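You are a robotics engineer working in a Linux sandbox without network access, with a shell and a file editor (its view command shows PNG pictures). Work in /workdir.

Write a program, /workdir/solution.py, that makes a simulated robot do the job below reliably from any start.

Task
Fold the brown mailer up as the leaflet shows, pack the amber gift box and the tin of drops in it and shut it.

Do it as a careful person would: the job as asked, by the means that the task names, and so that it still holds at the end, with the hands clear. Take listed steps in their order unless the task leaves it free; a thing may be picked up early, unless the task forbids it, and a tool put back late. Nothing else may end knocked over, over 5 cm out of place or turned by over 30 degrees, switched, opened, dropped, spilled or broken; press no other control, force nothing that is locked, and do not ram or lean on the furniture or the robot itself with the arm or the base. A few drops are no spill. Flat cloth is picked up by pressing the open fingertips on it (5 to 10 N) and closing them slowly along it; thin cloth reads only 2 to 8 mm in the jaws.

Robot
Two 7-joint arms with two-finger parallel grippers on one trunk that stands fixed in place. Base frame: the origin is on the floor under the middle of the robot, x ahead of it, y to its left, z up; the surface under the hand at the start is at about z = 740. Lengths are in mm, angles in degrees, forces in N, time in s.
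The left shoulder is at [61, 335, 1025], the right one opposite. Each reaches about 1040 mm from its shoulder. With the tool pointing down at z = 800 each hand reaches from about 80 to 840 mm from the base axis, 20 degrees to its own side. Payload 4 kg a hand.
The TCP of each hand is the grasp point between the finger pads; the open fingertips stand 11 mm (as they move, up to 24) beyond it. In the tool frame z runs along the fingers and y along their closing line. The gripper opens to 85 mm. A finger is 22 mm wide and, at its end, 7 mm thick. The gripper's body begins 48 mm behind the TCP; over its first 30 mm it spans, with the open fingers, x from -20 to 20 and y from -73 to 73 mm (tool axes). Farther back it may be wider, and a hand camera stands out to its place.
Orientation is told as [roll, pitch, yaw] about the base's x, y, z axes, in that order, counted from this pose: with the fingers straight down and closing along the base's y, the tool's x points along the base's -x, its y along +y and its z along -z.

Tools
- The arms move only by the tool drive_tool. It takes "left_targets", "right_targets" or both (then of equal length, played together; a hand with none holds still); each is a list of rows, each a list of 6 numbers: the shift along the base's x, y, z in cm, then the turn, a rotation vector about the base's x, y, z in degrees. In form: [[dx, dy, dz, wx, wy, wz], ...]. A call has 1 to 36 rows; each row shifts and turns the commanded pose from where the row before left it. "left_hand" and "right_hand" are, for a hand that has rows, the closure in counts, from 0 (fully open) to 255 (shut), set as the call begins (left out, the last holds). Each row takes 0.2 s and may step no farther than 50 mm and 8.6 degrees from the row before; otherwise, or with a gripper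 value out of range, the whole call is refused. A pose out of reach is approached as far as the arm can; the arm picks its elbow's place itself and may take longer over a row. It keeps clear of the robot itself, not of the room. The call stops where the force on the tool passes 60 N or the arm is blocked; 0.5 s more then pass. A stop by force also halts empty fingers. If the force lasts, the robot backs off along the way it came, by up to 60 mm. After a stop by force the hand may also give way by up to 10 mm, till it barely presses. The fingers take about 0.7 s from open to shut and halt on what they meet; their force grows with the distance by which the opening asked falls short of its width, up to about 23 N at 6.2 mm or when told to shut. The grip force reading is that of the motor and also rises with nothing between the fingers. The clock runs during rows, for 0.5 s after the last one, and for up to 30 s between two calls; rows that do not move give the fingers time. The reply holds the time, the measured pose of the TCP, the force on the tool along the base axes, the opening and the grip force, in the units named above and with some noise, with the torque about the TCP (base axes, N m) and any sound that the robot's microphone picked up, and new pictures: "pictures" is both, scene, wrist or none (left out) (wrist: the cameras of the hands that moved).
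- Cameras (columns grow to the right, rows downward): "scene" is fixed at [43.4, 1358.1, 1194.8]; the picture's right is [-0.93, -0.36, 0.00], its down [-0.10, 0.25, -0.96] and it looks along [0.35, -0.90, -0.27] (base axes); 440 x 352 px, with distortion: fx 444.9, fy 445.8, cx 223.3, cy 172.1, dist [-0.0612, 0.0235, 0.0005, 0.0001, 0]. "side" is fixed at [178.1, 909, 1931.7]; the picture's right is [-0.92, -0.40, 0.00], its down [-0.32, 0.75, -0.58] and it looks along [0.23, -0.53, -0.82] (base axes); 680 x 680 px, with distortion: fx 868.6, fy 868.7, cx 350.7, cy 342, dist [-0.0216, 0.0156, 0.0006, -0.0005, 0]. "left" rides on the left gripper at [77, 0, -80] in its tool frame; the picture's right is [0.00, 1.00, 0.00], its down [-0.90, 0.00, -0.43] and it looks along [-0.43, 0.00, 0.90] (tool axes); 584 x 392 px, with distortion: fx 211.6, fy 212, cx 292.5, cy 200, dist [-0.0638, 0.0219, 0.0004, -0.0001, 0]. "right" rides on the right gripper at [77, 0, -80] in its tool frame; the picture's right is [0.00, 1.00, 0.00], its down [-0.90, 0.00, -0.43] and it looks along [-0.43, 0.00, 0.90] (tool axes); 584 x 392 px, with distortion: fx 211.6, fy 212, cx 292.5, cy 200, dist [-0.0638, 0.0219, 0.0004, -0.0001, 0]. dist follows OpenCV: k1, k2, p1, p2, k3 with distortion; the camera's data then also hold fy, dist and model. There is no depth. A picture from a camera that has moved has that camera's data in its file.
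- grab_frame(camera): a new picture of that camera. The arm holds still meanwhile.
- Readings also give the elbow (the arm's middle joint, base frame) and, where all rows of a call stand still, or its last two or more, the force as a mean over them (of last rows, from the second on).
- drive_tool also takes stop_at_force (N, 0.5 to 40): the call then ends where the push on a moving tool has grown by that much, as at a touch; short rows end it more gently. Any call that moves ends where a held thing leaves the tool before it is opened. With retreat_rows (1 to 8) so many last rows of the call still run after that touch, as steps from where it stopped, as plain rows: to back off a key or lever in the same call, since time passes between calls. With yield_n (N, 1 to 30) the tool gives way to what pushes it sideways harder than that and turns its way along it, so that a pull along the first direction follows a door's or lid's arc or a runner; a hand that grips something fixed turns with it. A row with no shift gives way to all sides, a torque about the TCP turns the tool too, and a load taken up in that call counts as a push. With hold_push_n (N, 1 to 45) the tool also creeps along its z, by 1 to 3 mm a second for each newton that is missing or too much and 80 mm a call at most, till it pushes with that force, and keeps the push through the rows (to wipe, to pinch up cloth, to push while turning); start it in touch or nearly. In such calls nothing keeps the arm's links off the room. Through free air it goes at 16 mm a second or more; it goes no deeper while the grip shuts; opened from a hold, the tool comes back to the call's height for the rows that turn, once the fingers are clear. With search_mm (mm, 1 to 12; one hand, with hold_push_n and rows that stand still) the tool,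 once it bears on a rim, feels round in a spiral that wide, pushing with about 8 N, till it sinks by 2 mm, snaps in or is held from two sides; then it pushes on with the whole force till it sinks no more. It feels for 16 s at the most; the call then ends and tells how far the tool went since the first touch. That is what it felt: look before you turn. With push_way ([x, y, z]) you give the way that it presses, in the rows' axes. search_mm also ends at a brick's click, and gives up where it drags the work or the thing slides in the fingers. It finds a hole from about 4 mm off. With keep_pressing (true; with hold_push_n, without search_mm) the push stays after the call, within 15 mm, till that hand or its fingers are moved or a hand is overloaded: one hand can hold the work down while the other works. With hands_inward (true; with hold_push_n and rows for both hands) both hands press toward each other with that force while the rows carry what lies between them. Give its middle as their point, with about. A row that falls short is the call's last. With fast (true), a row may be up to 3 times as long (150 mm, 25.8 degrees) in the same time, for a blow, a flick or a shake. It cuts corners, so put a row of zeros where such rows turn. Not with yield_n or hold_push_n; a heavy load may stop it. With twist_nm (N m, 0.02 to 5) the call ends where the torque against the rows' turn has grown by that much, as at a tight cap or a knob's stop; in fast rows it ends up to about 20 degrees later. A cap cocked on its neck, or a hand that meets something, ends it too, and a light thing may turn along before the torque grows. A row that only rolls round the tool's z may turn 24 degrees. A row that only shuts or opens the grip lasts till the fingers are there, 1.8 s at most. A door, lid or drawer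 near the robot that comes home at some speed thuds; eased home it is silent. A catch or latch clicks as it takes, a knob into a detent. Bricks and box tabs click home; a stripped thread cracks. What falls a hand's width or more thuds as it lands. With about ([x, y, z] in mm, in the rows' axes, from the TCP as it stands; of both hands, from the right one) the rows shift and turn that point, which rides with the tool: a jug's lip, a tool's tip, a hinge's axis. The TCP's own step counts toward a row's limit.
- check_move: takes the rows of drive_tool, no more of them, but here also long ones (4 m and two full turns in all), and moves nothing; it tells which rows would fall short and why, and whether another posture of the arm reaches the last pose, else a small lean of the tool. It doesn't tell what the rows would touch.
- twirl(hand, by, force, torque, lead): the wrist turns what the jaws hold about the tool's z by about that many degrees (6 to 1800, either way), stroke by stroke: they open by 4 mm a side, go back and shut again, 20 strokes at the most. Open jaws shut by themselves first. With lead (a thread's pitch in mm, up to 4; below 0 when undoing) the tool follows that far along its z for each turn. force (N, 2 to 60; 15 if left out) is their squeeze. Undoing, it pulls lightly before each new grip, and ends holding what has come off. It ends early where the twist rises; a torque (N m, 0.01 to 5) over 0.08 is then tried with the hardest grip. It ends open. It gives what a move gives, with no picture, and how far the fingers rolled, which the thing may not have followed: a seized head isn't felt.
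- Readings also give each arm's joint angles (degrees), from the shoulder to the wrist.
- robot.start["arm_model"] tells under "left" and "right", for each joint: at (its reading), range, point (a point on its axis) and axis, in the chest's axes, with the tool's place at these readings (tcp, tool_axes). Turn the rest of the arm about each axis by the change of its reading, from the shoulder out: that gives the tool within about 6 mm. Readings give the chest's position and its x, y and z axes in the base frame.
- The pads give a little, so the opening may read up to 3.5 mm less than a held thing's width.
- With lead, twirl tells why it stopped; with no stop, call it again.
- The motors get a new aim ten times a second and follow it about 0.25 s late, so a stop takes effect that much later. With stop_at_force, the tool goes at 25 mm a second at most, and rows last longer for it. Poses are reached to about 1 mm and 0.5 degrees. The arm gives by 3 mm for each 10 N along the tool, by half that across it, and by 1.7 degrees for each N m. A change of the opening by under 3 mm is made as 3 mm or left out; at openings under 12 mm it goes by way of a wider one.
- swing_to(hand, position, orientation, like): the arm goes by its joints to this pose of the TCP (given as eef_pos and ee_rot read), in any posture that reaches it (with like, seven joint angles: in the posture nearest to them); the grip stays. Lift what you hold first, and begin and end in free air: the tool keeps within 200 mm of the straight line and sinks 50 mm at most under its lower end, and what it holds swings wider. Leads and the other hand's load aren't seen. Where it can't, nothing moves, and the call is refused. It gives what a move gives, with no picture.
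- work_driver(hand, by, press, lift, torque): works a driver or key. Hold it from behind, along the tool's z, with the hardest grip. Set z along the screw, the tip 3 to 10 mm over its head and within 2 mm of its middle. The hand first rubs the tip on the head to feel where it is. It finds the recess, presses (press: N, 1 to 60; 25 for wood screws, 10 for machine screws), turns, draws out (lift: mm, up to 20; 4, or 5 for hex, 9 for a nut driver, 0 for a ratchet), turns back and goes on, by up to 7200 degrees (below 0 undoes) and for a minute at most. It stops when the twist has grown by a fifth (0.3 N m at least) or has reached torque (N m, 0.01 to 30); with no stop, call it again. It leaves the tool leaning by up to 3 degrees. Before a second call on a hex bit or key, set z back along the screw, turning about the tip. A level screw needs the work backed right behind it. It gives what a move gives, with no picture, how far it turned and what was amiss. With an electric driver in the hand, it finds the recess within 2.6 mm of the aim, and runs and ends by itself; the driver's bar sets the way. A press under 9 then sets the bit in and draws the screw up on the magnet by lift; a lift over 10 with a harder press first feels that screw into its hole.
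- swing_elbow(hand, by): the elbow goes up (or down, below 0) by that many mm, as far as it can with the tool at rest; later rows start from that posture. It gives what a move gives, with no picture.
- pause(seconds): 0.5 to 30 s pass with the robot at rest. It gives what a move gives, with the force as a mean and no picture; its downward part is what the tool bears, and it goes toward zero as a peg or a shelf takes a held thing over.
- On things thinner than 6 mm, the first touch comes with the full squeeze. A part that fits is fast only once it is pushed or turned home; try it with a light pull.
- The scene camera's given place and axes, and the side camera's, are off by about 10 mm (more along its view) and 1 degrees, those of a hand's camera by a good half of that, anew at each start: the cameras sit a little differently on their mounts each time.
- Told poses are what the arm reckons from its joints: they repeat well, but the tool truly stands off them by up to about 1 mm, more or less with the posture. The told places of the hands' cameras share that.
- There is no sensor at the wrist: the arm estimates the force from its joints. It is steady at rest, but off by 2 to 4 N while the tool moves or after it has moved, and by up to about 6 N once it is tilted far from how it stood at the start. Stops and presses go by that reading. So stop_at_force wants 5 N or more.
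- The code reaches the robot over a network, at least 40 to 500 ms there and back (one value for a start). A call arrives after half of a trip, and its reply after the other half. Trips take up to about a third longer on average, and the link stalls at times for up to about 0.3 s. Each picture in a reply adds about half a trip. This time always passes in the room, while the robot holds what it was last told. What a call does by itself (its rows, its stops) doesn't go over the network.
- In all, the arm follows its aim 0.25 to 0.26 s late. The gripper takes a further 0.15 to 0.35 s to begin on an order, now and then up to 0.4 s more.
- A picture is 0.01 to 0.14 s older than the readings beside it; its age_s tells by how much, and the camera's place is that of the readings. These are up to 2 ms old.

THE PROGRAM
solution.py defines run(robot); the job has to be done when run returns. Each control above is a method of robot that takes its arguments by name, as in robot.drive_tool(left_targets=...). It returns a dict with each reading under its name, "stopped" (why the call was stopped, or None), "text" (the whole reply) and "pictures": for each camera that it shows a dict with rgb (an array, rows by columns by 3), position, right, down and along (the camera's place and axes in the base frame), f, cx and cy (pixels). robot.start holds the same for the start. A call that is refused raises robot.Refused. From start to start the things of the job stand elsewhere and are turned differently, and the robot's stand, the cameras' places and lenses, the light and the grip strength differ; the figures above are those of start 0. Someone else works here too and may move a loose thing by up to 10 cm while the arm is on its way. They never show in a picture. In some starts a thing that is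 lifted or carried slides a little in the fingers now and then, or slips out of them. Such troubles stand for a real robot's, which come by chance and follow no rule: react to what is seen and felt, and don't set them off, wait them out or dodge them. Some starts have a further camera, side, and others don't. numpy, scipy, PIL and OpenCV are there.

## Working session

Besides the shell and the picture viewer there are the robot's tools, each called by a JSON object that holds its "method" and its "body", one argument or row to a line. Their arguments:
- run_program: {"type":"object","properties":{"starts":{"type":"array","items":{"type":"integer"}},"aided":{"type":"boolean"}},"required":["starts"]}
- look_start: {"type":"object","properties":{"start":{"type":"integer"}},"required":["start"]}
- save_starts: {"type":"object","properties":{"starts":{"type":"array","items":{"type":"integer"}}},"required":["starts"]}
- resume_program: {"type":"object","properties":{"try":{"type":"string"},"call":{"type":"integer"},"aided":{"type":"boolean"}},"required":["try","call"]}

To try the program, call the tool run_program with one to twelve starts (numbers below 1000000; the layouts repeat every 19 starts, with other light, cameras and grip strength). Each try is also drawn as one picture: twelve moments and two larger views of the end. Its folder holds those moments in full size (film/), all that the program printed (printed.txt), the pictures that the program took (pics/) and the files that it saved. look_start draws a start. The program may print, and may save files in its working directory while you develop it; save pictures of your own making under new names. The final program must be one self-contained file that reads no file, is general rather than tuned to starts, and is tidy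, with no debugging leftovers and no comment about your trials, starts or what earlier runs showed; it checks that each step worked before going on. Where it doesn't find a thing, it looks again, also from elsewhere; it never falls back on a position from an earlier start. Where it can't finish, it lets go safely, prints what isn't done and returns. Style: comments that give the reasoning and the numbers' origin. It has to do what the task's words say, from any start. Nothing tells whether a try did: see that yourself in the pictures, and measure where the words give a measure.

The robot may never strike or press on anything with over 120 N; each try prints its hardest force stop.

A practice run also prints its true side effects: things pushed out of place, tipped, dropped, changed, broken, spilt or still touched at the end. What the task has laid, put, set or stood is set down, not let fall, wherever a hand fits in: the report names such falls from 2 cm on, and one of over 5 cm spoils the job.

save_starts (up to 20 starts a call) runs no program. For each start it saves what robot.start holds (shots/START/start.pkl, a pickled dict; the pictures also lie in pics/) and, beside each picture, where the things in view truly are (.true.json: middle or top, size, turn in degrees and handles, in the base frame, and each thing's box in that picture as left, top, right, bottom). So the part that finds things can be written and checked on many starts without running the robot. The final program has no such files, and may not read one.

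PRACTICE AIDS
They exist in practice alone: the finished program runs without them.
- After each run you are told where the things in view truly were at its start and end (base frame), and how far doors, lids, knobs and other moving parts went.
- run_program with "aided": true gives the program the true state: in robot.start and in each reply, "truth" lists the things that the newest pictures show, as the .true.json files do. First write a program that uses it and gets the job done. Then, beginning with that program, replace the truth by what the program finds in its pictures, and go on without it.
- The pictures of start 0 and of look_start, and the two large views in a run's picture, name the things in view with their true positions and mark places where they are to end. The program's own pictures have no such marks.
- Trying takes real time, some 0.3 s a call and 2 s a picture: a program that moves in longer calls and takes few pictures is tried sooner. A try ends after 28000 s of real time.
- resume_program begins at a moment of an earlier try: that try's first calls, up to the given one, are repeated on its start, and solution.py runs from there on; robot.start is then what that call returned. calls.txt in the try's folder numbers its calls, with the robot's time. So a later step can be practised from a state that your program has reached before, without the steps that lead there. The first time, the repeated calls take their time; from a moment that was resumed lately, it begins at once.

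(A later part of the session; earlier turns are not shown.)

```bash
cd /workdir; ls; wc -l fin/prog.py; sed -n 1,330p fin/prog.py
```

```text
__pycache__
camlib.py
ed.py
fin
lg
lib0.py
lib1.py
main1.py
main2.py
mk
mkd
mont.py
pics
runs
shots
sim
solution.py
st1.py
st2.py
st3.py
st3_ok.py
st4.py
st4_ok.py
st5.py
start0
t1.py
t2.py
t3.py
t4.py
t5.py
t6.py
t7.py
tools_sheet.py
view
1353 fin/prog.py
"""Fold a die-cut mailer, pack the gift box and the tin in it, and shut it.

Lengths are in mm, angles in degrees. The hands are numbered by the side of the mailer that they
work on: -1 left, +1 right. Places on the mailer are given from the middle of its base: u to the
right (or a, outward on a hand's own side), v toward the lid, z up from the table.

The card springs back by about 40 % of a fold, so each panel that has to stand on its own is first
creased far beyond square. The hand cameras find the mailer by its outline against the blue table;
every step starts from a fresh look and is checked by the next one, by the jaws or by the tabs' click.
"""
import copy
import re

import cv2
import numpy as np
from scipy.spatial.transform import Rotation

LEFT, RIGHT = -1, 1
NAME = {LEFT: 'left', RIGHT: 'right'}
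TABLE = 740.0


class Failed(Exception):
    """A step did not work; the message says what was seen or felt."""


def vec(*parts):
    return np.array(parts, float)


def unit(v):
    return v / np.maximum(1e-9, np.linalg.norm(v, axis=-1, keepdims=True))


def sin(angle):
    return np.sin(np.radians(angle))


def cos(angle):
    return np.cos(np.radians(angle))


def rot(*turn):
    """Matrix of a rotation vector."""
    return Rotation.from_rotvec(turn, degrees=True).as_matrix()


def wrap(angle):
    return (angle + 180) % 360 - 180


def span(start, end, step=8):
    """Even steps from start (left out) to end."""
    return np.linspace(start, end, max(1, int(np.ceil(abs(end - start) / step))) + 1)[1:]


# ---------------------------------------------------------------------------------- the mailer
# The die cut, as measured on the flat blank. The creases lie in the middle of the 3 mm board.
HALF_BOARD = 1.5
HALF_LENGTH, HALF_WIDTH = 108.5, 66.7     # creases round the base
EAR_CREASE, WING_CREASE = 105.5, 97.0     # from the middle line
LID_HEIGHT, LID_WIDTH = 68.8, 130.0       # the lid's crease over the table; from it to the tuck's
SIDE_FLAP = 139.5                         # outer wall, wall top and inner wall, unfolded


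def die_cut():
    """panel: (parent, a point on its crease, the crease's direction, outline), parents first."""
    def both_ways(half):
        return half + [(-u, v) for u, v in reversed(half)]

    panels = {
        'base': (None, (0, 0), (1, 0), both_ways([(108.5, -66.7), (108.5, 66.7)])),
        'front': ('base', (0, -66.7), (-1, 0), both_ways([(105.5, -135.3), (105.5, -66.7)])),
        'back': ('base', (0, 66.7), (1, 0), both_ways([(105.5, 66.7), (105.5, 134)])),
        'lid': ('back', (0, 134), (1, 0), both_ways([(97, 134), (97, 264)])),
        'tuck': ('lid', (0, 264), (1, 0), both_ways([(92, 264), (92, 306), (86, 320), (72, 326)]))}
    ear = [(105.5, 69.5), (163, 69.5), (167, 73), (167, 116), (145, 129), (105.5, 132.5)]
    inner = [(183.1, 63), (248, 60), (248, 48), (251, 46), (251, 24), (248, 22)]
    wing = [(97, 258), (156, 238), (156, 191), (140, 167), (125, 150), (110, 139), (97, 136)]
    for h in NAME:
        for name, parent, outline in (
                ('front ear', 'front', [(a, -v) for a, v in ear]),
                ('back ear', 'back', ear),
                ('outer', 'base', [(108.5, -67), (176.5, -67), (176.5, 67), (108.5, 67)]),
                ('top', ('outer', h), [(176.5, -64), (183.1, -64), (183.1, 64), (176.5, 64)]),
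                ('inner', ('top', h), inner + [(a, -v) for a, v in reversed(inner)]),
                ('wing', 'lid', wing)):
            panels[name, h] = (parent, (h * outline[0][0], 0), (0, -h), [(h * a, v) for a, v in outline])
    return panels


def rim_points(panels):
    """Points about 7 mm apart along all outlines: places, directions and their panel's number."""
    places, directions, owners = [], [], []
    for number, panel in enumerate(panels.values()):
        corners = [vec(u, v, HALF_BOARD) for u, v in panel[3]]
        for p, q in zip(corners, corners[1:] + corners[:1]):
            count = max(1, round(np.linalg.norm(q - p) / 7))
            places += [p + (q - p) * (i + 0.5) / count for i in range(count)]
            directions += [unit(q - p)] * count
            owners += [number] * count
    return np.array(places), np.array(directions), np.array(owners)


PANELS = die_cut()
RIM, RIM_DIRECTION, RIM_OWNER = rim_points(PANELS)


class Mailer:
    """Where the mailer lies (turn 0: lid away from the robot) and how far each crease is folded."""

    def __init__(self, x, y, turn=0.0):
        self.x, self.y, self.turn = x, y, turn
        self.fold = dict.fromkeys(PANELS, 0.0)

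    def moved(self, x, y, turn):
        other = copy.deepcopy(self)
        other.x, other.y, other.turn = x, y, turn
        return other

    def way(self, h, a, v, z):
        """A direction on side h, in the base frame."""
        return rot(0, 0, self.turn - 90) @ vec(h * a, v, z)

    def at(self, h, a, v, z):
        return vec(self.x, self.y, TABLE) + self.way(h, a, v, z)

    def rims(self):
        """The outline points in the base frame, with their directions and their panels' normals."""
        frames = {None: (rot(0, 0, self.turn - 90), vec(self.x, self.y, TABLE))}
        for name, (parent, point, axis, _) in PANELS.items():
            outer, origin = frames[parent]
            turn, pivot = rot(*vec(*axis, 0) * self.fold[name]), vec(*point, HALF_BOARD)
            frames[name] = (outer @ turn, origin + outer @ (pivot - turn @ pivot))
        turns, origins = (np.array([frames[name][i] for name in PANELS])[RIM_OWNER] for i in (0, 1))
        return (np.einsum('nij,nj->ni', turns, RIM) + origins,
                np.einsum('nij,nj->ni', turns, RIM_DIRECTION), turns[:, :, 2])


# -------------------------------------------------------------------------------------- seeing
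def sample(image, pixels):
    """Bilinear look-up of an array of pixels; zero outside the picture."""
    return cv2.remap(image, pixels.astype(np.float32), None, cv2.INTER_LINEAR)


def ground(x0, x1, y0, y1, step, z):
    """A level grid of points; rows run along x, columns along y."""
    return np.stack(np.meshgrid(np.arange(x0, x1, step), np.arange(y0, y1, step), [z], indexing='ij'), -1)[:, :, 0]


class View:
    """A hand camera's picture without its distortion, sorted into card, table and the rest.

    mount is that camera's error: a turn (3), a shift (3), and how many pixels its blur adds to card.
    """

    def __init__(self, picture, mount):
        self.mount = mount
        self.position = np.array(picture['position'], float)
        self.axes = np.array([picture[k] for k in ('right', 'down', 'along')], float)
        self.focus, self.middle = vec(picture['f'], picture['fy']), vec(picture['cx'], picture['cy'])
        lens = np.array([[self.focus[0], 0, self.middle[0]], [0, self.focus[1], self.middle[1]], [0, 0, 1]])
        rgb = cv2.undistort(np.asarray(picture['rgb'], np.float32), lens, np.array(picture['dist'], float))
        self.red, self.green, self.blue = cv2.split(cv2.GaussianBlur(rgb, (0, 0), 0.7))
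        self.warmth = self.red - self.blue
        # Card is warm and the table cool under any colour cast; the gripper is too dark to be either.
        hue = self.warmth / (self.red + self.blue + 20)
        self.card = ((hue > 0.12) & (self.red > 60)).astype(np.float32)
        self.table = ((hue < -0.02) & (self.blue > 35)).astype(np.float32)
        self.votes = self.card - self.table

    def pixel(self, points):
        local = ((points - self.position) @ self.axes.T - self.mount[3:6]) @ rot(*self.mount[:3])
        return local[..., :2] / np.maximum(local[..., 2:], 10) * self.focus + self.middle

    def confine(self, room):
        """Only what has the free table behind it may vote: wall, floor and leaflet are brown too."""
        rows, columns = np.indices(self.votes.shape)
        rays = np.dstack([(np.dstack([columns, rows]) - self.middle) / self.focus, np.ones(rows.shape)]) @ self.axes
        hits = self.position + rays * ((TABLE - self.position[2]) / np.minimum(rays[..., 2:], -1e-3))
        self.votes = (self.card - self.table) * room.holds(hits[..., 0], hits[..., 1], 15)
        return self

    def silhouette(self, mailer):
        points, _, normals = mailer.rims()
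        mask = np.zeros(self.card.shape, np.uint8)
        for face in (-HALF_BOARD, 0, HALF_BOARD):
            pixels = np.round(np.clip(self.pixel(points + face * normals), -4000, 4000) * 8).astype(np.int32)
            for number in range(len(PANELS)):
                cv2.fillPoly(mask, [pixels[RIM_OWNER == number]], 1, shift=3)
        return mask.astype(np.float32)

    def edges(self, mailer, reach):
        """Look across the expected silhouette, reach pixels each way, for a step from card to table.

        Gives the outline points that found one, their outward normals, the pixels where they ought
        to lie, and the number of points that the picture contradicts.
        """
        points, directions, normals = mailer.rims()
        pixels = self.pixel(points)
        across = unit(self.pixel(points + directions) - pixels) @ np.array([[0, 1], [-1, 0]])
        thickness = np.abs(np.sum((self.pixel(points + HALF_BOARD * normals) - pixels) * across, -1))
        which = np.tile(np.arange(len(points)), 2)
        outward = np.vstack([across, -across])
        steps = np.arange(-reach - 4, reach + 5)
        lines = pixels[which, None] + outward[:, None] * (thickness[which, None] + steps)[..., None]
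        middle = reach + 4
        exposed = sample(1 - self.silhouette(mailer), lines[:, middle + 2:middle + 5]).min(1) > 0.7
        if not exposed.any():
            return which[exposed], outward[exposed], outward[exposed], 0
        which, outward, lines = which[exposed], outward[exposed], lines[exposed]
        votes = sample(self.votes, lines[:, [middle - 3, middle + 3]])
        against = np.sum((votes[:, 0] < -0.5) | (votes[:, 1] > 0.5))
        drop = np.maximum(0, -np.gradient(sample(self.warmth, lines), axis=1))
        merit = (drop[:, 3:-3] * (sample(self.card, lines)[:, :-6] > 0.5) * (sample(self.table, lines)[:, 6:] > 0.5)
                 / (1 + (2 * steps[3:-3] / reach) ** 2))
        window = merit.argmax(1)[:, None] + np.arange(1, 6)
        weights = np.take_along_axis(drop, window, 1) + 1e-6
        offset = np.sum(weights * steps[window], 1) / weights.sum(1)
        found = merit.max(1) > 1
        return which[found], outward[found], (pixels[which] + outward * offset[:, None])[found], against


def search(views, mailer, reach, step, turns):
    """Coarse search: the place within reach, and the turn, at which most of the mailer is seen as card."""
    points = mailer.moved(0, 0, 0).rims()[0]
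    centres = np.array([points[RIM_OWNER == number].mean(0) for number in range(len(PANELS))])
    points = (0.85 * points + 0.15 * centres[RIM_OWNER])[::5]
    shifts = ground(-reach, reach + 1, -reach, reach + 1, step, 0).reshape(-1, 3) + vec(mailer.x, mailer.y, 0)
    best = []
    for turn in mailer.turn + np.asarray(turns, float):
        placed = shifts[:, None] + points @ rot(0, 0, turn).T
        votes = sum(sample(0.4 * np.maximum(view.votes, 0) - view.table, view.pixel(placed)).sum(1) for view in views)
        best.append((votes.max(), *shifts[votes.argmax(), :2], wrap(turn)))
    return mailer.moved(*max(best)[1:])


def scan(views, mailer, panel, angles):
    """The fold of a panel, out of angles, at which the silhouette covers most card and least table.

    A panel that shows no difference keeps the fold that was expected.
    """
    trial = copy.deepcopy(mailer)

    def merit(angle):
        trial.fold[panel] = angle
        covered = sum(np.sum(view.silhouette(trial) * view.votes) for view in views)
        return covered - 2 * abs(angle - mailer.fold[panel])

    return max([mailer.fold[panel], *angles], key=merit)


def fit(views, mailer, panels=(), mounts=()):
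    """Robust least squares on the silhouette's edges, for the place, the given panels' folds and the
    given cameras' mount errors. Gives the mailer and the share of its silhouette that agrees."""
    mailer = copy.deepcopy(mailer)
    start = np.concatenate([[mailer.x, mailer.y, mailer.turn], [mailer.fold[p] for p in panels], *mounts])
    # The spreads keep what the pictures don't show near what was expected. The mounts' are the robot's data.
    spread = vec(40, 40, 10, *[6] * len(panels), *[0.6, 0.6, 0.6, 6, 6, 6, 0.5] * len(mounts))

    def misses(values, edges):
        mailer.x, mailer.y, mailer.turn = values[:3]
        mailer.fold.update(zip(panels, values[3:]))
        for mount, part in zip(mounts, values[3 + len(panels):].reshape(-1, 7)):
            mount[:] = part
        points = mailer.rims()[0]
        return np.concatenate([np.sum((view.pixel(points[which]) - aim) * outward, -1) + view.mount[6]
                               for view, (which, outward, aim, _) in zip(views, edges)])

    values = start.copy()
    for reach in (18, 14, 10, 7, 5, 4, 4):
        edges = [view.edges(mailer, reach) for view in views]
        miss = misses(values, edges)
        slopes = np.array([misses(values + 0.1 * e, edges) - miss for e in np.eye(len(values))]).T / 0.1
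        change = np.zeros(len(values))
        for _ in range(4):
            weight = 0.25 / (1 + ((miss + slopes @ change) / (reach / 4)) ** 2)
            change = np.linalg.solve(slopes.T * weight @ slopes + np.diag(spread ** -2),
                                     (start - values) / spread ** 2 - slopes.T * weight @ miss)
        values += change
        miss = misses(values, edges)
    agreeing = np.sum(np.abs(miss) < 2)
    # The added 10 keeps a handful of points from passing for a good match.
    return mailer, agreeing / (agreeing + sum(e[3] for e in edges) + 10)


class Room:
    """The free part of the table: from its near edge to the leaflet's stand, from the windbreak on
    its right to its left edge. It is read from views of the flat blank and the table round it."""

    def __init__(self, views, mailer):
        grid = ground(100, 1200, -1000, 1000, 5, TABLE)
        xs, ys = grid[:, 0, 0], grid[0, :, 1]
        pixels = [view.pixel(grid) for view in views]
        blue = sum(sample(view.table, p) for view, p in zip(views, pixels)) > 0.9
        blue = cv2.morphologyEx(blue.astype(np.uint8), cv2.MORPH_OPEN, np.ones((3, 3)))
        _, parts, sizes, _ = cv2.connectedComponentsWithStats(blue)
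        if len(sizes) < 2:
            raise Failed('the table was not seen')
        blue = parts == 1 + sizes[1:, cv2.CC_STAT_AREA].argmax()
        self.near = np.median(xs[blue.argmax(0)][blue.any(0)])
        rows = blue[(xs > self.near + 30) & (xs < self.near + 400)]
        self.right, self.left = np.median(ys[rows.argmax(1)]), np.median(ys[::-1][rows[:, ::-1].argmax(1)])
        # The stand is the large patch on the table that no view shows blue, other than the blank.
        cover = ~blue & (grid[..., 0] > self.near + 300) & (grid[..., 1] > self.right + 40) & (grid[..., 1] < self.left - 40)
        cover &= sum(sample(np.float32(view.green > 90) * (1 - view.silhouette(mailer)), p)
                     for view, p in zip(views, pixels)) > 1.5
        cover = cv2.morphologyEx(cover.astype(np.uint8), cv2.MORPH_OPEN, np.ones((9, 25)))
        self.far = xs[cover.any(1).argmax()] if cover.any() else xs[blue.any(1)].max()

    def holds(self, x, y, margin):
        return (x > self.near + margin) & (x < self.far - margin) & (y > self.right + margin) & (y < self.left - margin)


class Item:
    """A thing to pack: its width in the jaws, its height, its hand, and its place (a, v) in the mailer."""

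    def __init__(self, name, width, height, hand, place, is_round):
        self.name, self.width, self.height = name, width, height
        self.hand, self.place, self.is_round = hand, place, is_round

    def pattern(self, turn, step, background):
        """How warm its top looks from above, with a margin of background round it."""
        x, y = np.moveaxis(ground(-50, 50.1, -50, 50.1, step, 0) @ rot(0, 0, turn), -1, 0)[:2]
        if self.is_round:
            face = np.where(np.hypot(x, y) < 27, 2.0, background)
            mask = np.hypot(x, y) < 40
        else:
            # Navy, with a light border, an amber oval at one end and lettering at the other.
            beyond = np.maximum(np.abs(x) - 37.5, np.abs(y) - 25)
```

```bash
cd /workdir; sed -n 330,700p fin/prog.py
```

```text
            beyond = np.maximum(np.abs(x) - 37.5, np.abs(y) - 25)
            face = np.select([beyond > 0, beyond > -3, np.hypot((x - 19) / 9, y / 12) < 1,
                              (np.abs(x + 13) < 17) & (np.abs(y + 5) < 6)], [background, 0.9, 2.0, 0.9], 0.4)
            mask = beyond < 9
        return cv2.GaussianBlur(face.astype(np.float32), (0, 0), 1.5 / step), mask.astype(np.float32)

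    def match(self, view, box, step, turns, floor, allowed):
        grid = ground(box[0] - 50, box[1] + 50, box[2] - 50, box[3] + 50, step, TABLE + floor + self.height)
        pixels = view.pixel(grid)
        # On card the tin stands out by its red, not by its warmth.
        top = sample(view.red - view.green if self.is_round else view.warmth, pixels)
        background = (1.0 if self.is_round else 1.6) if floor else 0.0
        best = []
        for turn in [0] if self.is_round else turns:
            face, mask = self.pattern(turn, step, background)
            score = np.nan_to_num(cv2.matchTemplate(top, face, cv2.TM_CCOEFF_NORMED, mask=mask), posinf=0, neginf=0)
            gain = cv2.matchTemplate(top, face, cv2.TM_CCOEFF, mask=mask) / (mask.sum() * face[mask > 0].var())
            x, y = np.moveaxis(grid[:score.shape[0], :score.shape[1], :2] + 50, -1, 0)
            score *= (gain > 12) * allowed(x, y)
            i = score.argmax()
            best.append((score.flat[i], x.flat[i], y.flat[i], turn))
        return max(best)

    def find(self, views, box, allowed, floor=0):
        """Its place and turn within box (x from, to, y from, to) and where allowed, or None.
        floor is the height of the card that it stands on, if any."""
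        best = [(0, 0, 0, 0)]
        for view in views:
            score, x, y, turn = self.match(view, box, 100 / 30, range(0, 360, 15), floor, allowed)
            if score > 0.5:
                best.append(self.match(view, (x - 6, x + 6, y - 6, y + 6), 1, turn + np.arange(-12, 13, 2), floor, allowed))
        self.score, x, y, turn = max(best)
        return vec(x, y, turn) if self.score > (0.8 if self.is_round else 0.62) else None


# Side by side, clear of the wings (a > 92), the tuck's sweep (v < -45) and each other's jaws.
GIFT_BOX = Item('amber gift box', 50, 22, LEFT, (35, 12), False)
TIN = Item('tin of drops', 54, 20, RIGHT, (36, 20), True)


# -------------------------------------------------------------------------------------- moving
# A pose is [x, y, z of the TCP, lean (a level rotation vector, x and y), yaw]. Yaw runs on past 180,
# so that rows between two poses turn the way that the wrist can.
FINGERS_DOWN = np.diag([-1.0, 1.0, -1.0])
SHUT_TIP = (0, 0, 24)      # the end of the shut fingers in the tool frame; it is 22 by 14 mm
SHUT, OPEN = 0, 85         # openings
SHOULDER = {h: vec(61, -h * 335, 1025) for h in NAME}


def tool_axes(pose):
    return rot(pose[3], pose[4], 0) @ rot(0, 0, pose[5]) @ FINGERS_DOWN


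def make_pose(position, turn, near_yaw):
    """The pose for a rotation matrix counted from fingers down, with its yaw closest to near_yaw."""
    lean = unit(np.cross([0, 0, 1], turn[:, 2])) * np.degrees(np.arccos(min(1, turn[2, 2])))
    upright = rot(*-lean) @ turn
    yaw = np.degrees(np.arctan2(upright[1, 0], upright[0, 0]))
    return vec(*position, lean[0], lean[1], near_yaw + wrap(yaw - near_yaw))


def turned(pose, point, turn):
    """A pose after a rigid turn (rotation vector) about a point."""
    matrix = rot(*turn)
    return make_pose(point + matrix @ (pose[:3] - point), matrix @ tool_axes(pose) @ FINGERS_DOWN, pose[5] + turn[2])


def shifted(pose, shift):
    return pose + vec(*shift, 0, 0, 0)


def raised(pose, height):
    return shifted(pose, (0, 0, height))


def drawn_back(pose, distance):
    return shifted(pose, -distance * tool_axes(pose)[:, 2])


def leaning(position, yaw, lean):
    """A pose whose top leans toward its own camera; at a lean of -25 the camera looks straight down."""
    x, y, _ = rot(0, 0, yaw) @ vec(-lean, 0, 0)
    return vec(*position, -y, x, yaw)


def tip_reach(opening):
    """How far the fingertips stand beyond the TCP: they swing on 57 mm links, from 11 (open) to 24 (shut)."""
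    return np.sqrt(57.1 ** 2 - (opening / 2 - 5) ** 2) - 32.9


def posture(h, pose, swivel):
    """Joint angles and elbow for a pose, with the elbow swung outward by swivel from its highest place.
    From the arm model: upper arm 421, forearm 314, wrist centre 310 behind the TCP."""
    axes = tool_axes(pose)
    tool, shoulder, up = axes[:, 2], SHOULDER[h], vec(0, 0, 1)
    to_wrist = pose[:3] - 310 * tool - shoulder
    length, along = min(np.linalg.norm(to_wrist), 733), unit(to_wrist)
    foot = (421 ** 2 - 314 ** 2 + length ** 2) / (2 * length)
    high = unit(up - along * along[2])
    upper = unit(foot * along + np.sqrt(421 ** 2 - foot ** 2) * (cos(swivel) * high + h * sin(swivel) * np.cross(along, high)))
    fore = unit(length * along - 421 * upper)
    hinges = [unit(np.cross(p, q)) for p, q in ((up, upper), (upper, fore), (fore, tool))]

    def bend(p, q):
        return np.arccos(np.clip(p @ q, -1, 1))

    def roll(p, q, axis):
        return -h * np.arctan2(np.cross(p, q) @ axis, p @ q)

    joints = [h * np.arctan2(upper[1], upper[0]), bend(upper, up), roll(hinges[0], hinges[1], upper), bend(upper, fore),
              roll(hinges[1], hinges[2], fore), bend(fore, tool), roll(np.cross(tool, hinges[2]), axes[:, 0], tool)]
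    return np.degrees(joints), shoulder + 421 * upper


class Arms:
    """Drives the hands through absolute poses, and keeps what they felt and heard."""

    def __init__(self, robot):
        self.robot, self.reply = robot, robot.start
        self.aim = {h: vec(0, 0, 0, 0, 0, -90 * h) for h in NAME}
        self.pressing = set()      # hands whose push the robot keeps up by itself
        self.carrying = False
        self.clicks = 0
        self.sync(*NAME)

    def note(self, reply):
        self.reply = reply
        self.clicks += str(reply.get('heard', '')).count('click')

    def sync(self, *hands):
        """Take the measured pose as the commanded one: true in free air and after a stop."""
        for h in hands:
            turn = Rotation.from_euler('xyz', self.reply[NAME[h] + '_ee_rot'], degrees=True).as_matrix()
            self.aim[h] = make_pose(self.reply[NAME[h] + '_eef_pos'], turn, self.aim[h][5])

    def opening(self, h):
        return self.reply[NAME[h] + '_grip_width']

    def wait(self, seconds):
        self.note(self.robot.pause(seconds=seconds))

    def steps(self, h, poses, step, turn):
        """The poses from the commanded one on, filled in so that no row is longer than step and turn."""
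        steps, last = [], self.aim[h]
        for pose in poses:
            change = pose - last
            count = max(np.linalg.norm(change[:3]) / step, (np.linalg.norm(change[3:5]) + abs(change[5])) / turn)
            steps += list(np.linspace(last, pose, max(1, int(np.ceil(count - 1e-6))) + 1)[1:])
            last = pose
        return steps

    def move(self, ways, jaws=None, step=45, **options):
        """Play each hand's poses (ways), with the openings (jaws) set as they begin."""
        step, turn = (100, 24) if options.get('fast') else (step, 8.4)
        todo = {h: self.steps(h, poses, step, turn) for h, poses in ways.items()}
        self.pressing -= set(ways)
        while any(todo.values()):
            count = min(36, max(map(len, todo.values())))
            call = {NAME[h] + '_hand': int(np.clip(3 * (85.2 - width), 0, 255)) for h, width in (jaws or {}).items()}
            for h, steps in todo.items():
                poses = [self.aim[h]] + steps[:count]
                poses += poses[-1:] * (count + 1 - len(poses))
                call[NAME[h] + '_targets'] = [
                    [*((q - p)[:3] / 10).tolist(),
                     *Rotation.from_matrix(tool_axes(q) @ tool_axes(p).T).as_rotvec(degrees=True).tolist()]
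                    for p, q in zip(poses, poses[1:])]
                self.aim[h] = poses[-1]
            self.note(self.robot.drive_tool(**call, **options))
            stopped = self.reply['stopped'] or ''
            if 'left the tool' in stopped and not self.carrying:
                # Card that slides out between spread fingers ends a call too, and takes the push off
                # both hands: go on from that row, and have a holding hand push again.
                row = re.search(r'row (\d+)', stopped)
                done = int(row.group(1)) if row else count
                rest = {h: todo.get(h, [])[done:] or [self.aim[h]] for h in NAME if h not in self.pressing}
                self.sync(*rest)
                todo = {h: self.steps(h, poses, step, turn) for h, poses in rest.items()}
            elif stopped:
                self.sync(*NAME)
                raise Failed(stopped)
            elif 'out of reach' in self.reply['text']:
                wanted = dict(self.aim)
                self.sync(*todo)
                if any(np.linalg.norm(wanted[h][:3] - self.aim[h][:3]) > 6 for h in todo):
                    raise Failed('a pose is out of reach')
                return
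            else:
                todo = {h: steps[count:] for h, steps in todo.items()}

    def set_jaws(self, h, width, rows=3):
        """Open or shut one hand where it stands. The fingers start up to 0.75 s late and take 0.7 s."""
        self.move({h: [self.aim[h]] * rows}, {h: width})

    def press_down(self, h, force):
        self.move({h: [self.aim[h]] * 6}, hold_push_n=force, push_way=[0, 0, -1], keep_pressing=True)
        self.pressing.add(h)

    def rise(self, h, height):
        self.move({h: [raised(self.aim[h], height)]})
        self.sync(h)

    def swing(self, h, pose, swivel):
        """Go to a pose in a chosen posture. Rows keep the posture that they begin with, so this is
        what keeps the joints off their stops, and the right elbow off the windbreak, in what follows."""
        angles = Rotation.from_matrix(tool_axes(pose) @ FINGERS_DOWN).as_euler('xyz', degrees=True)
        for change in (0, -15, 10):
            try:
                self.note(self.robot.swing_to(hand=NAME[h], position=pose[:3].tolist(), orientation=angles.tolist(),
                                              like=posture(h, pose, swivel + change)[0].tolist()))
            except self.robot.Refused:
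                continue
            self.aim[h] = pose.copy()
            if not self.reply['stopped']:
                return
            self.sync(*NAME)
            break
        raise Failed('the %s arm found no way to its pose' % NAME[h])

    def reach(self, poses, swivel, **options):
        """Take the hands up and over to poses in free air: by rows, or by a swing if that would
        twist a joint by more than a quarter turn."""
        twisted = [h for h, pose in poses.items()
                   if np.abs(posture(h, pose, swivel)[0] - self.reply[NAME[h] + '_joint angles']).max() > 90]
        ways = {h: [raised(self.aim[h], max(0, TABLE + 200 - self.aim[h][2])),
                    vec(*pose[:3], *self.aim[h][3:]) if h in twisted else pose] for h, pose in poses.items()}
        if twisted:
            self.move(ways, fast=True)
            for h in twisted:
                self.swing(h, poses[h], swivel)
            ways = {h: [pose] for h, pose in poses.items()}
        self.move(ways, fast=True, **options)


# ------------------------------------------------------------------------------------- the job
def on_lid(a, r, depth=0.0, closing=0.0):
    """(a, v, z) of a point r up the lid and depth inside it, with the back wall square and the lid
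    closed by that angle."""
    return vec(a, HALF_WIDTH - r * sin(closing) - depth * cos(closing), LID_HEIGHT + r * cos(closing) - depth * sin(closing))


class Job:
    def __init__(self, robot):
        self.robot, self.arms = robot, Arms(robot)
        self.mounts = {h: np.zeros(7) for h in NAME}
        self.mailer = self.room = self.lane = None
        self.views = []
        self.places = {}       # item: x, y, turn where it was last seen on the table
        self.packed = set()
        self.latched = set()   # sides whose tabs are in their slots
        self.holder = RIGHT    # the hand that holds the mailer down; it lets go last

    # ---- poses

    def pose(self, h, a, v, z, out=0, back=0, spin=0, tip=SHUT_TIP, normal=None):
        """Hand h with the tool point tip at (a, v, z). Its top leans outward and toward the lid by out
        and back; spin 0 puts its camera to the front, 90 inward, 180 to the back. With normal, the
        shut fingers touch a face with that normal by their nearest corner."""
        lean = self.mailer.way(h, out, back, 0)
        pose = vec(0, 0, 0, -lean[1], lean[0], self.mailer.turn - h * spin)
        axes = tool_axes(pose)
        if normal is not None:
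            toward = np.clip(-6 * axes.T @ self.mailer.way(h, *normal), -1, 1)
            tip = (11 * toward[0], 6 * toward[1], SHUT_TIP[2])
        pose[:3] = self.mailer.at(h, a, v, z) - axes @ tip
        return pose

    def behind_wall(self, h, a, side, fold, r, out, back, spin=0, overlap=0):
        """Shut fingers on the outer face of the front (side -1) or back (+1) wall, r from its crease.
        With overlap their flank lies on the wall's edge, and their tip that far under it."""
        v = side * (HALF_WIDTH + r * cos(fold) + HALF_BOARD * sin(fold))
        z = HALF_BOARD + r * sin(fold) - HALF_BOARD * cos(fold)
        if overlap:
            return self.pose(h, a, v, z, out, back, spin, tip=(side * 11, 0, SHUT_TIP[2] - overlap))
        return self.pose(h, a, v, z, out, back, spin, normal=(0, side * sin(fold), -cos(fold)))

    def travel(self, h, a, v, z, jaws):
        """Go through free air without turning the hand, to where a swing is clear of the mailer."""
        self.arms.move({h: [vec(*self.pose(h, a, v, z)[:3], *self.arms.aim[h][3:])]}, {h: jaws}, fast=True)

    def hold_down(self, h, a, v, out, force, high=80, meanwhile=None):
        """Pin the card to the table. Its creases take up to 0.4 N m, far more than its weight gives."""
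        def over(z):
            return self.pose(h, a, v, 3 + z, out, normal=(0, 0, 1))

        self.holder = h
        self.arms.move({h: [over(high), over(14)], **(meanwhile or {})}, {h: SHUT})
        self.arms.move({h: [over(-8)]}, step=11)
        self.arms.press_down(h, force)

    def pinch(self, h, what):
        """Shut the jaws on one thickness of the board."""
        self.arms.set_jaws(h, SHUT, 4)
        if not 1.2 < self.arms.opening(h) < 7:
            raise Failed('the jaws read %.1f mm on the %s' % (self.arms.opening(h), what))

    def let_go(self):
        """Open what is spread or holds card, and draw each hand back the way that its fingers point."""
        self.arms.carrying = False
        for h in (-self.holder, self.holder):
            try:
                width = self.arms.opening(h)
                if width > 1:
                    self.arms.set_jaws(h, min(OPEN, width + 25))
                self.arms.move({h: [drawn_back(self.arms.aim[h], 90)]}, step=15)
                self.arms.sync(h)
            except (Failed, self.robot.Refused) as trouble:
                print('while letting go:', trouble)

    # ---- looking

    def take_views(self, pictures):
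        self.views = [View(pictures[NAME[h]], self.mounts[h]) for h in NAME if NAME[h] in pictures]
        return [view.confine(self.room) for view in self.views] if self.room else self.views

    def locate(self, views, doubtful=()):
        """Update the mailer from views, searching wider each time. doubtful: panels that may stand
        anywhere. Panels that lie on the table or are locked keep their fold and fix the place."""
        loose = ['lid', 'tuck', ('wing', LEFT), ('wing', RIGHT)] if self.mailer.fold['back'] or doubtful else []
        if len(self.latched) < 2:
            for wall in ('front', 'back'):
                if self.mailer.fold[wall] or wall in doubtful:
                    loose += [wall] + [(wall + ' ear', h) for h in NAME if h not in self.latched]
        loose += [panel for panel in doubtful if panel not in loose]
        for area in (None, (40, 8, range(-12, 13, 4)), (150, 15, range(-45, 46, 9))):
            mailer = search(views, self.mailer, *area) if area else self.mailer
            if doubtful:
                mailer = fit(views, mailer, loose)[0]
                for panel in doubtful:
                    mailer.fold[panel] = scan(views, mailer, panel, range(0, 101, 5))
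            mailer, agreement = fit(views, mailer, loose)
            if agreement > 0.7:
                self.mailer = mailer
                return True
        return False

    def look(self, *doubtful):
        """Find the mailer from beside both its ends, over the top of its wings; failing that, from higher."""
        for side, ahead, height, spin in ((200, 0, 260, 20), (230, -50, 340, 50), (170, 30, 380, 20)):
            x = np.clip(self.mailer.x + ahead, 380, 560)
            y = max(self.mailer.y, self.room.right + 480)
            poses = {h: leaning((x, y - h * side, TABLE + height), -h * spin, 0) for h in NAME}
            self.arms.reach(poses, 15, pictures='wrist')
            self.arms.sync(*NAME)
            if self.locate(self.take_views(self.arms.reply['pictures']), doubtful):
                return
        raise Failed('the mailer was not recognised')

    def glance(self, h, *doubtful):
        """Update the mailer from one hand's camera, wherever that hand stands."""
        return self.locate(self.take_views(self.robot.grab_frame(camera=NAME[h])['pictures']), doubtful)

    def survey(self):
        """Find the blank, the table's free part and the items. Each camera sees the blank from three
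        headings, which tells the errors of its mount apart from the blank's place."""
        stations = ((420, 200, 1010, 170, -10), (540, 230, 1010, 95, -20), (430, 230, 1080, 20, 0))
        views = []
        for lift in (0, 60):
            poses = [{h: leaning((x, -h * y, z + lift), -h * spin, lean) for h in NAME} for x, y, z, spin, lean in stations]
            # One arm may have to get out of the other's way first.
            waiting = [LEFT, RIGHT]
            for attempt in range(4):
                try:
                    if waiting:
                        self.arms.swing(waiting[0], poses[0][waiting[0]], -5)
                        waiting.pop(0)
                except Failed:
                    waiting.reverse()
            for pose in poses:
                self.arms.move({h: [pose[h]] for h in NAME}, {LEFT: OPEN, RIGHT: OPEN}, fast=True, pictures='wrist')
                views += self.take_views(self.arms.reply['pictures'])
            views = views[-6:]
```

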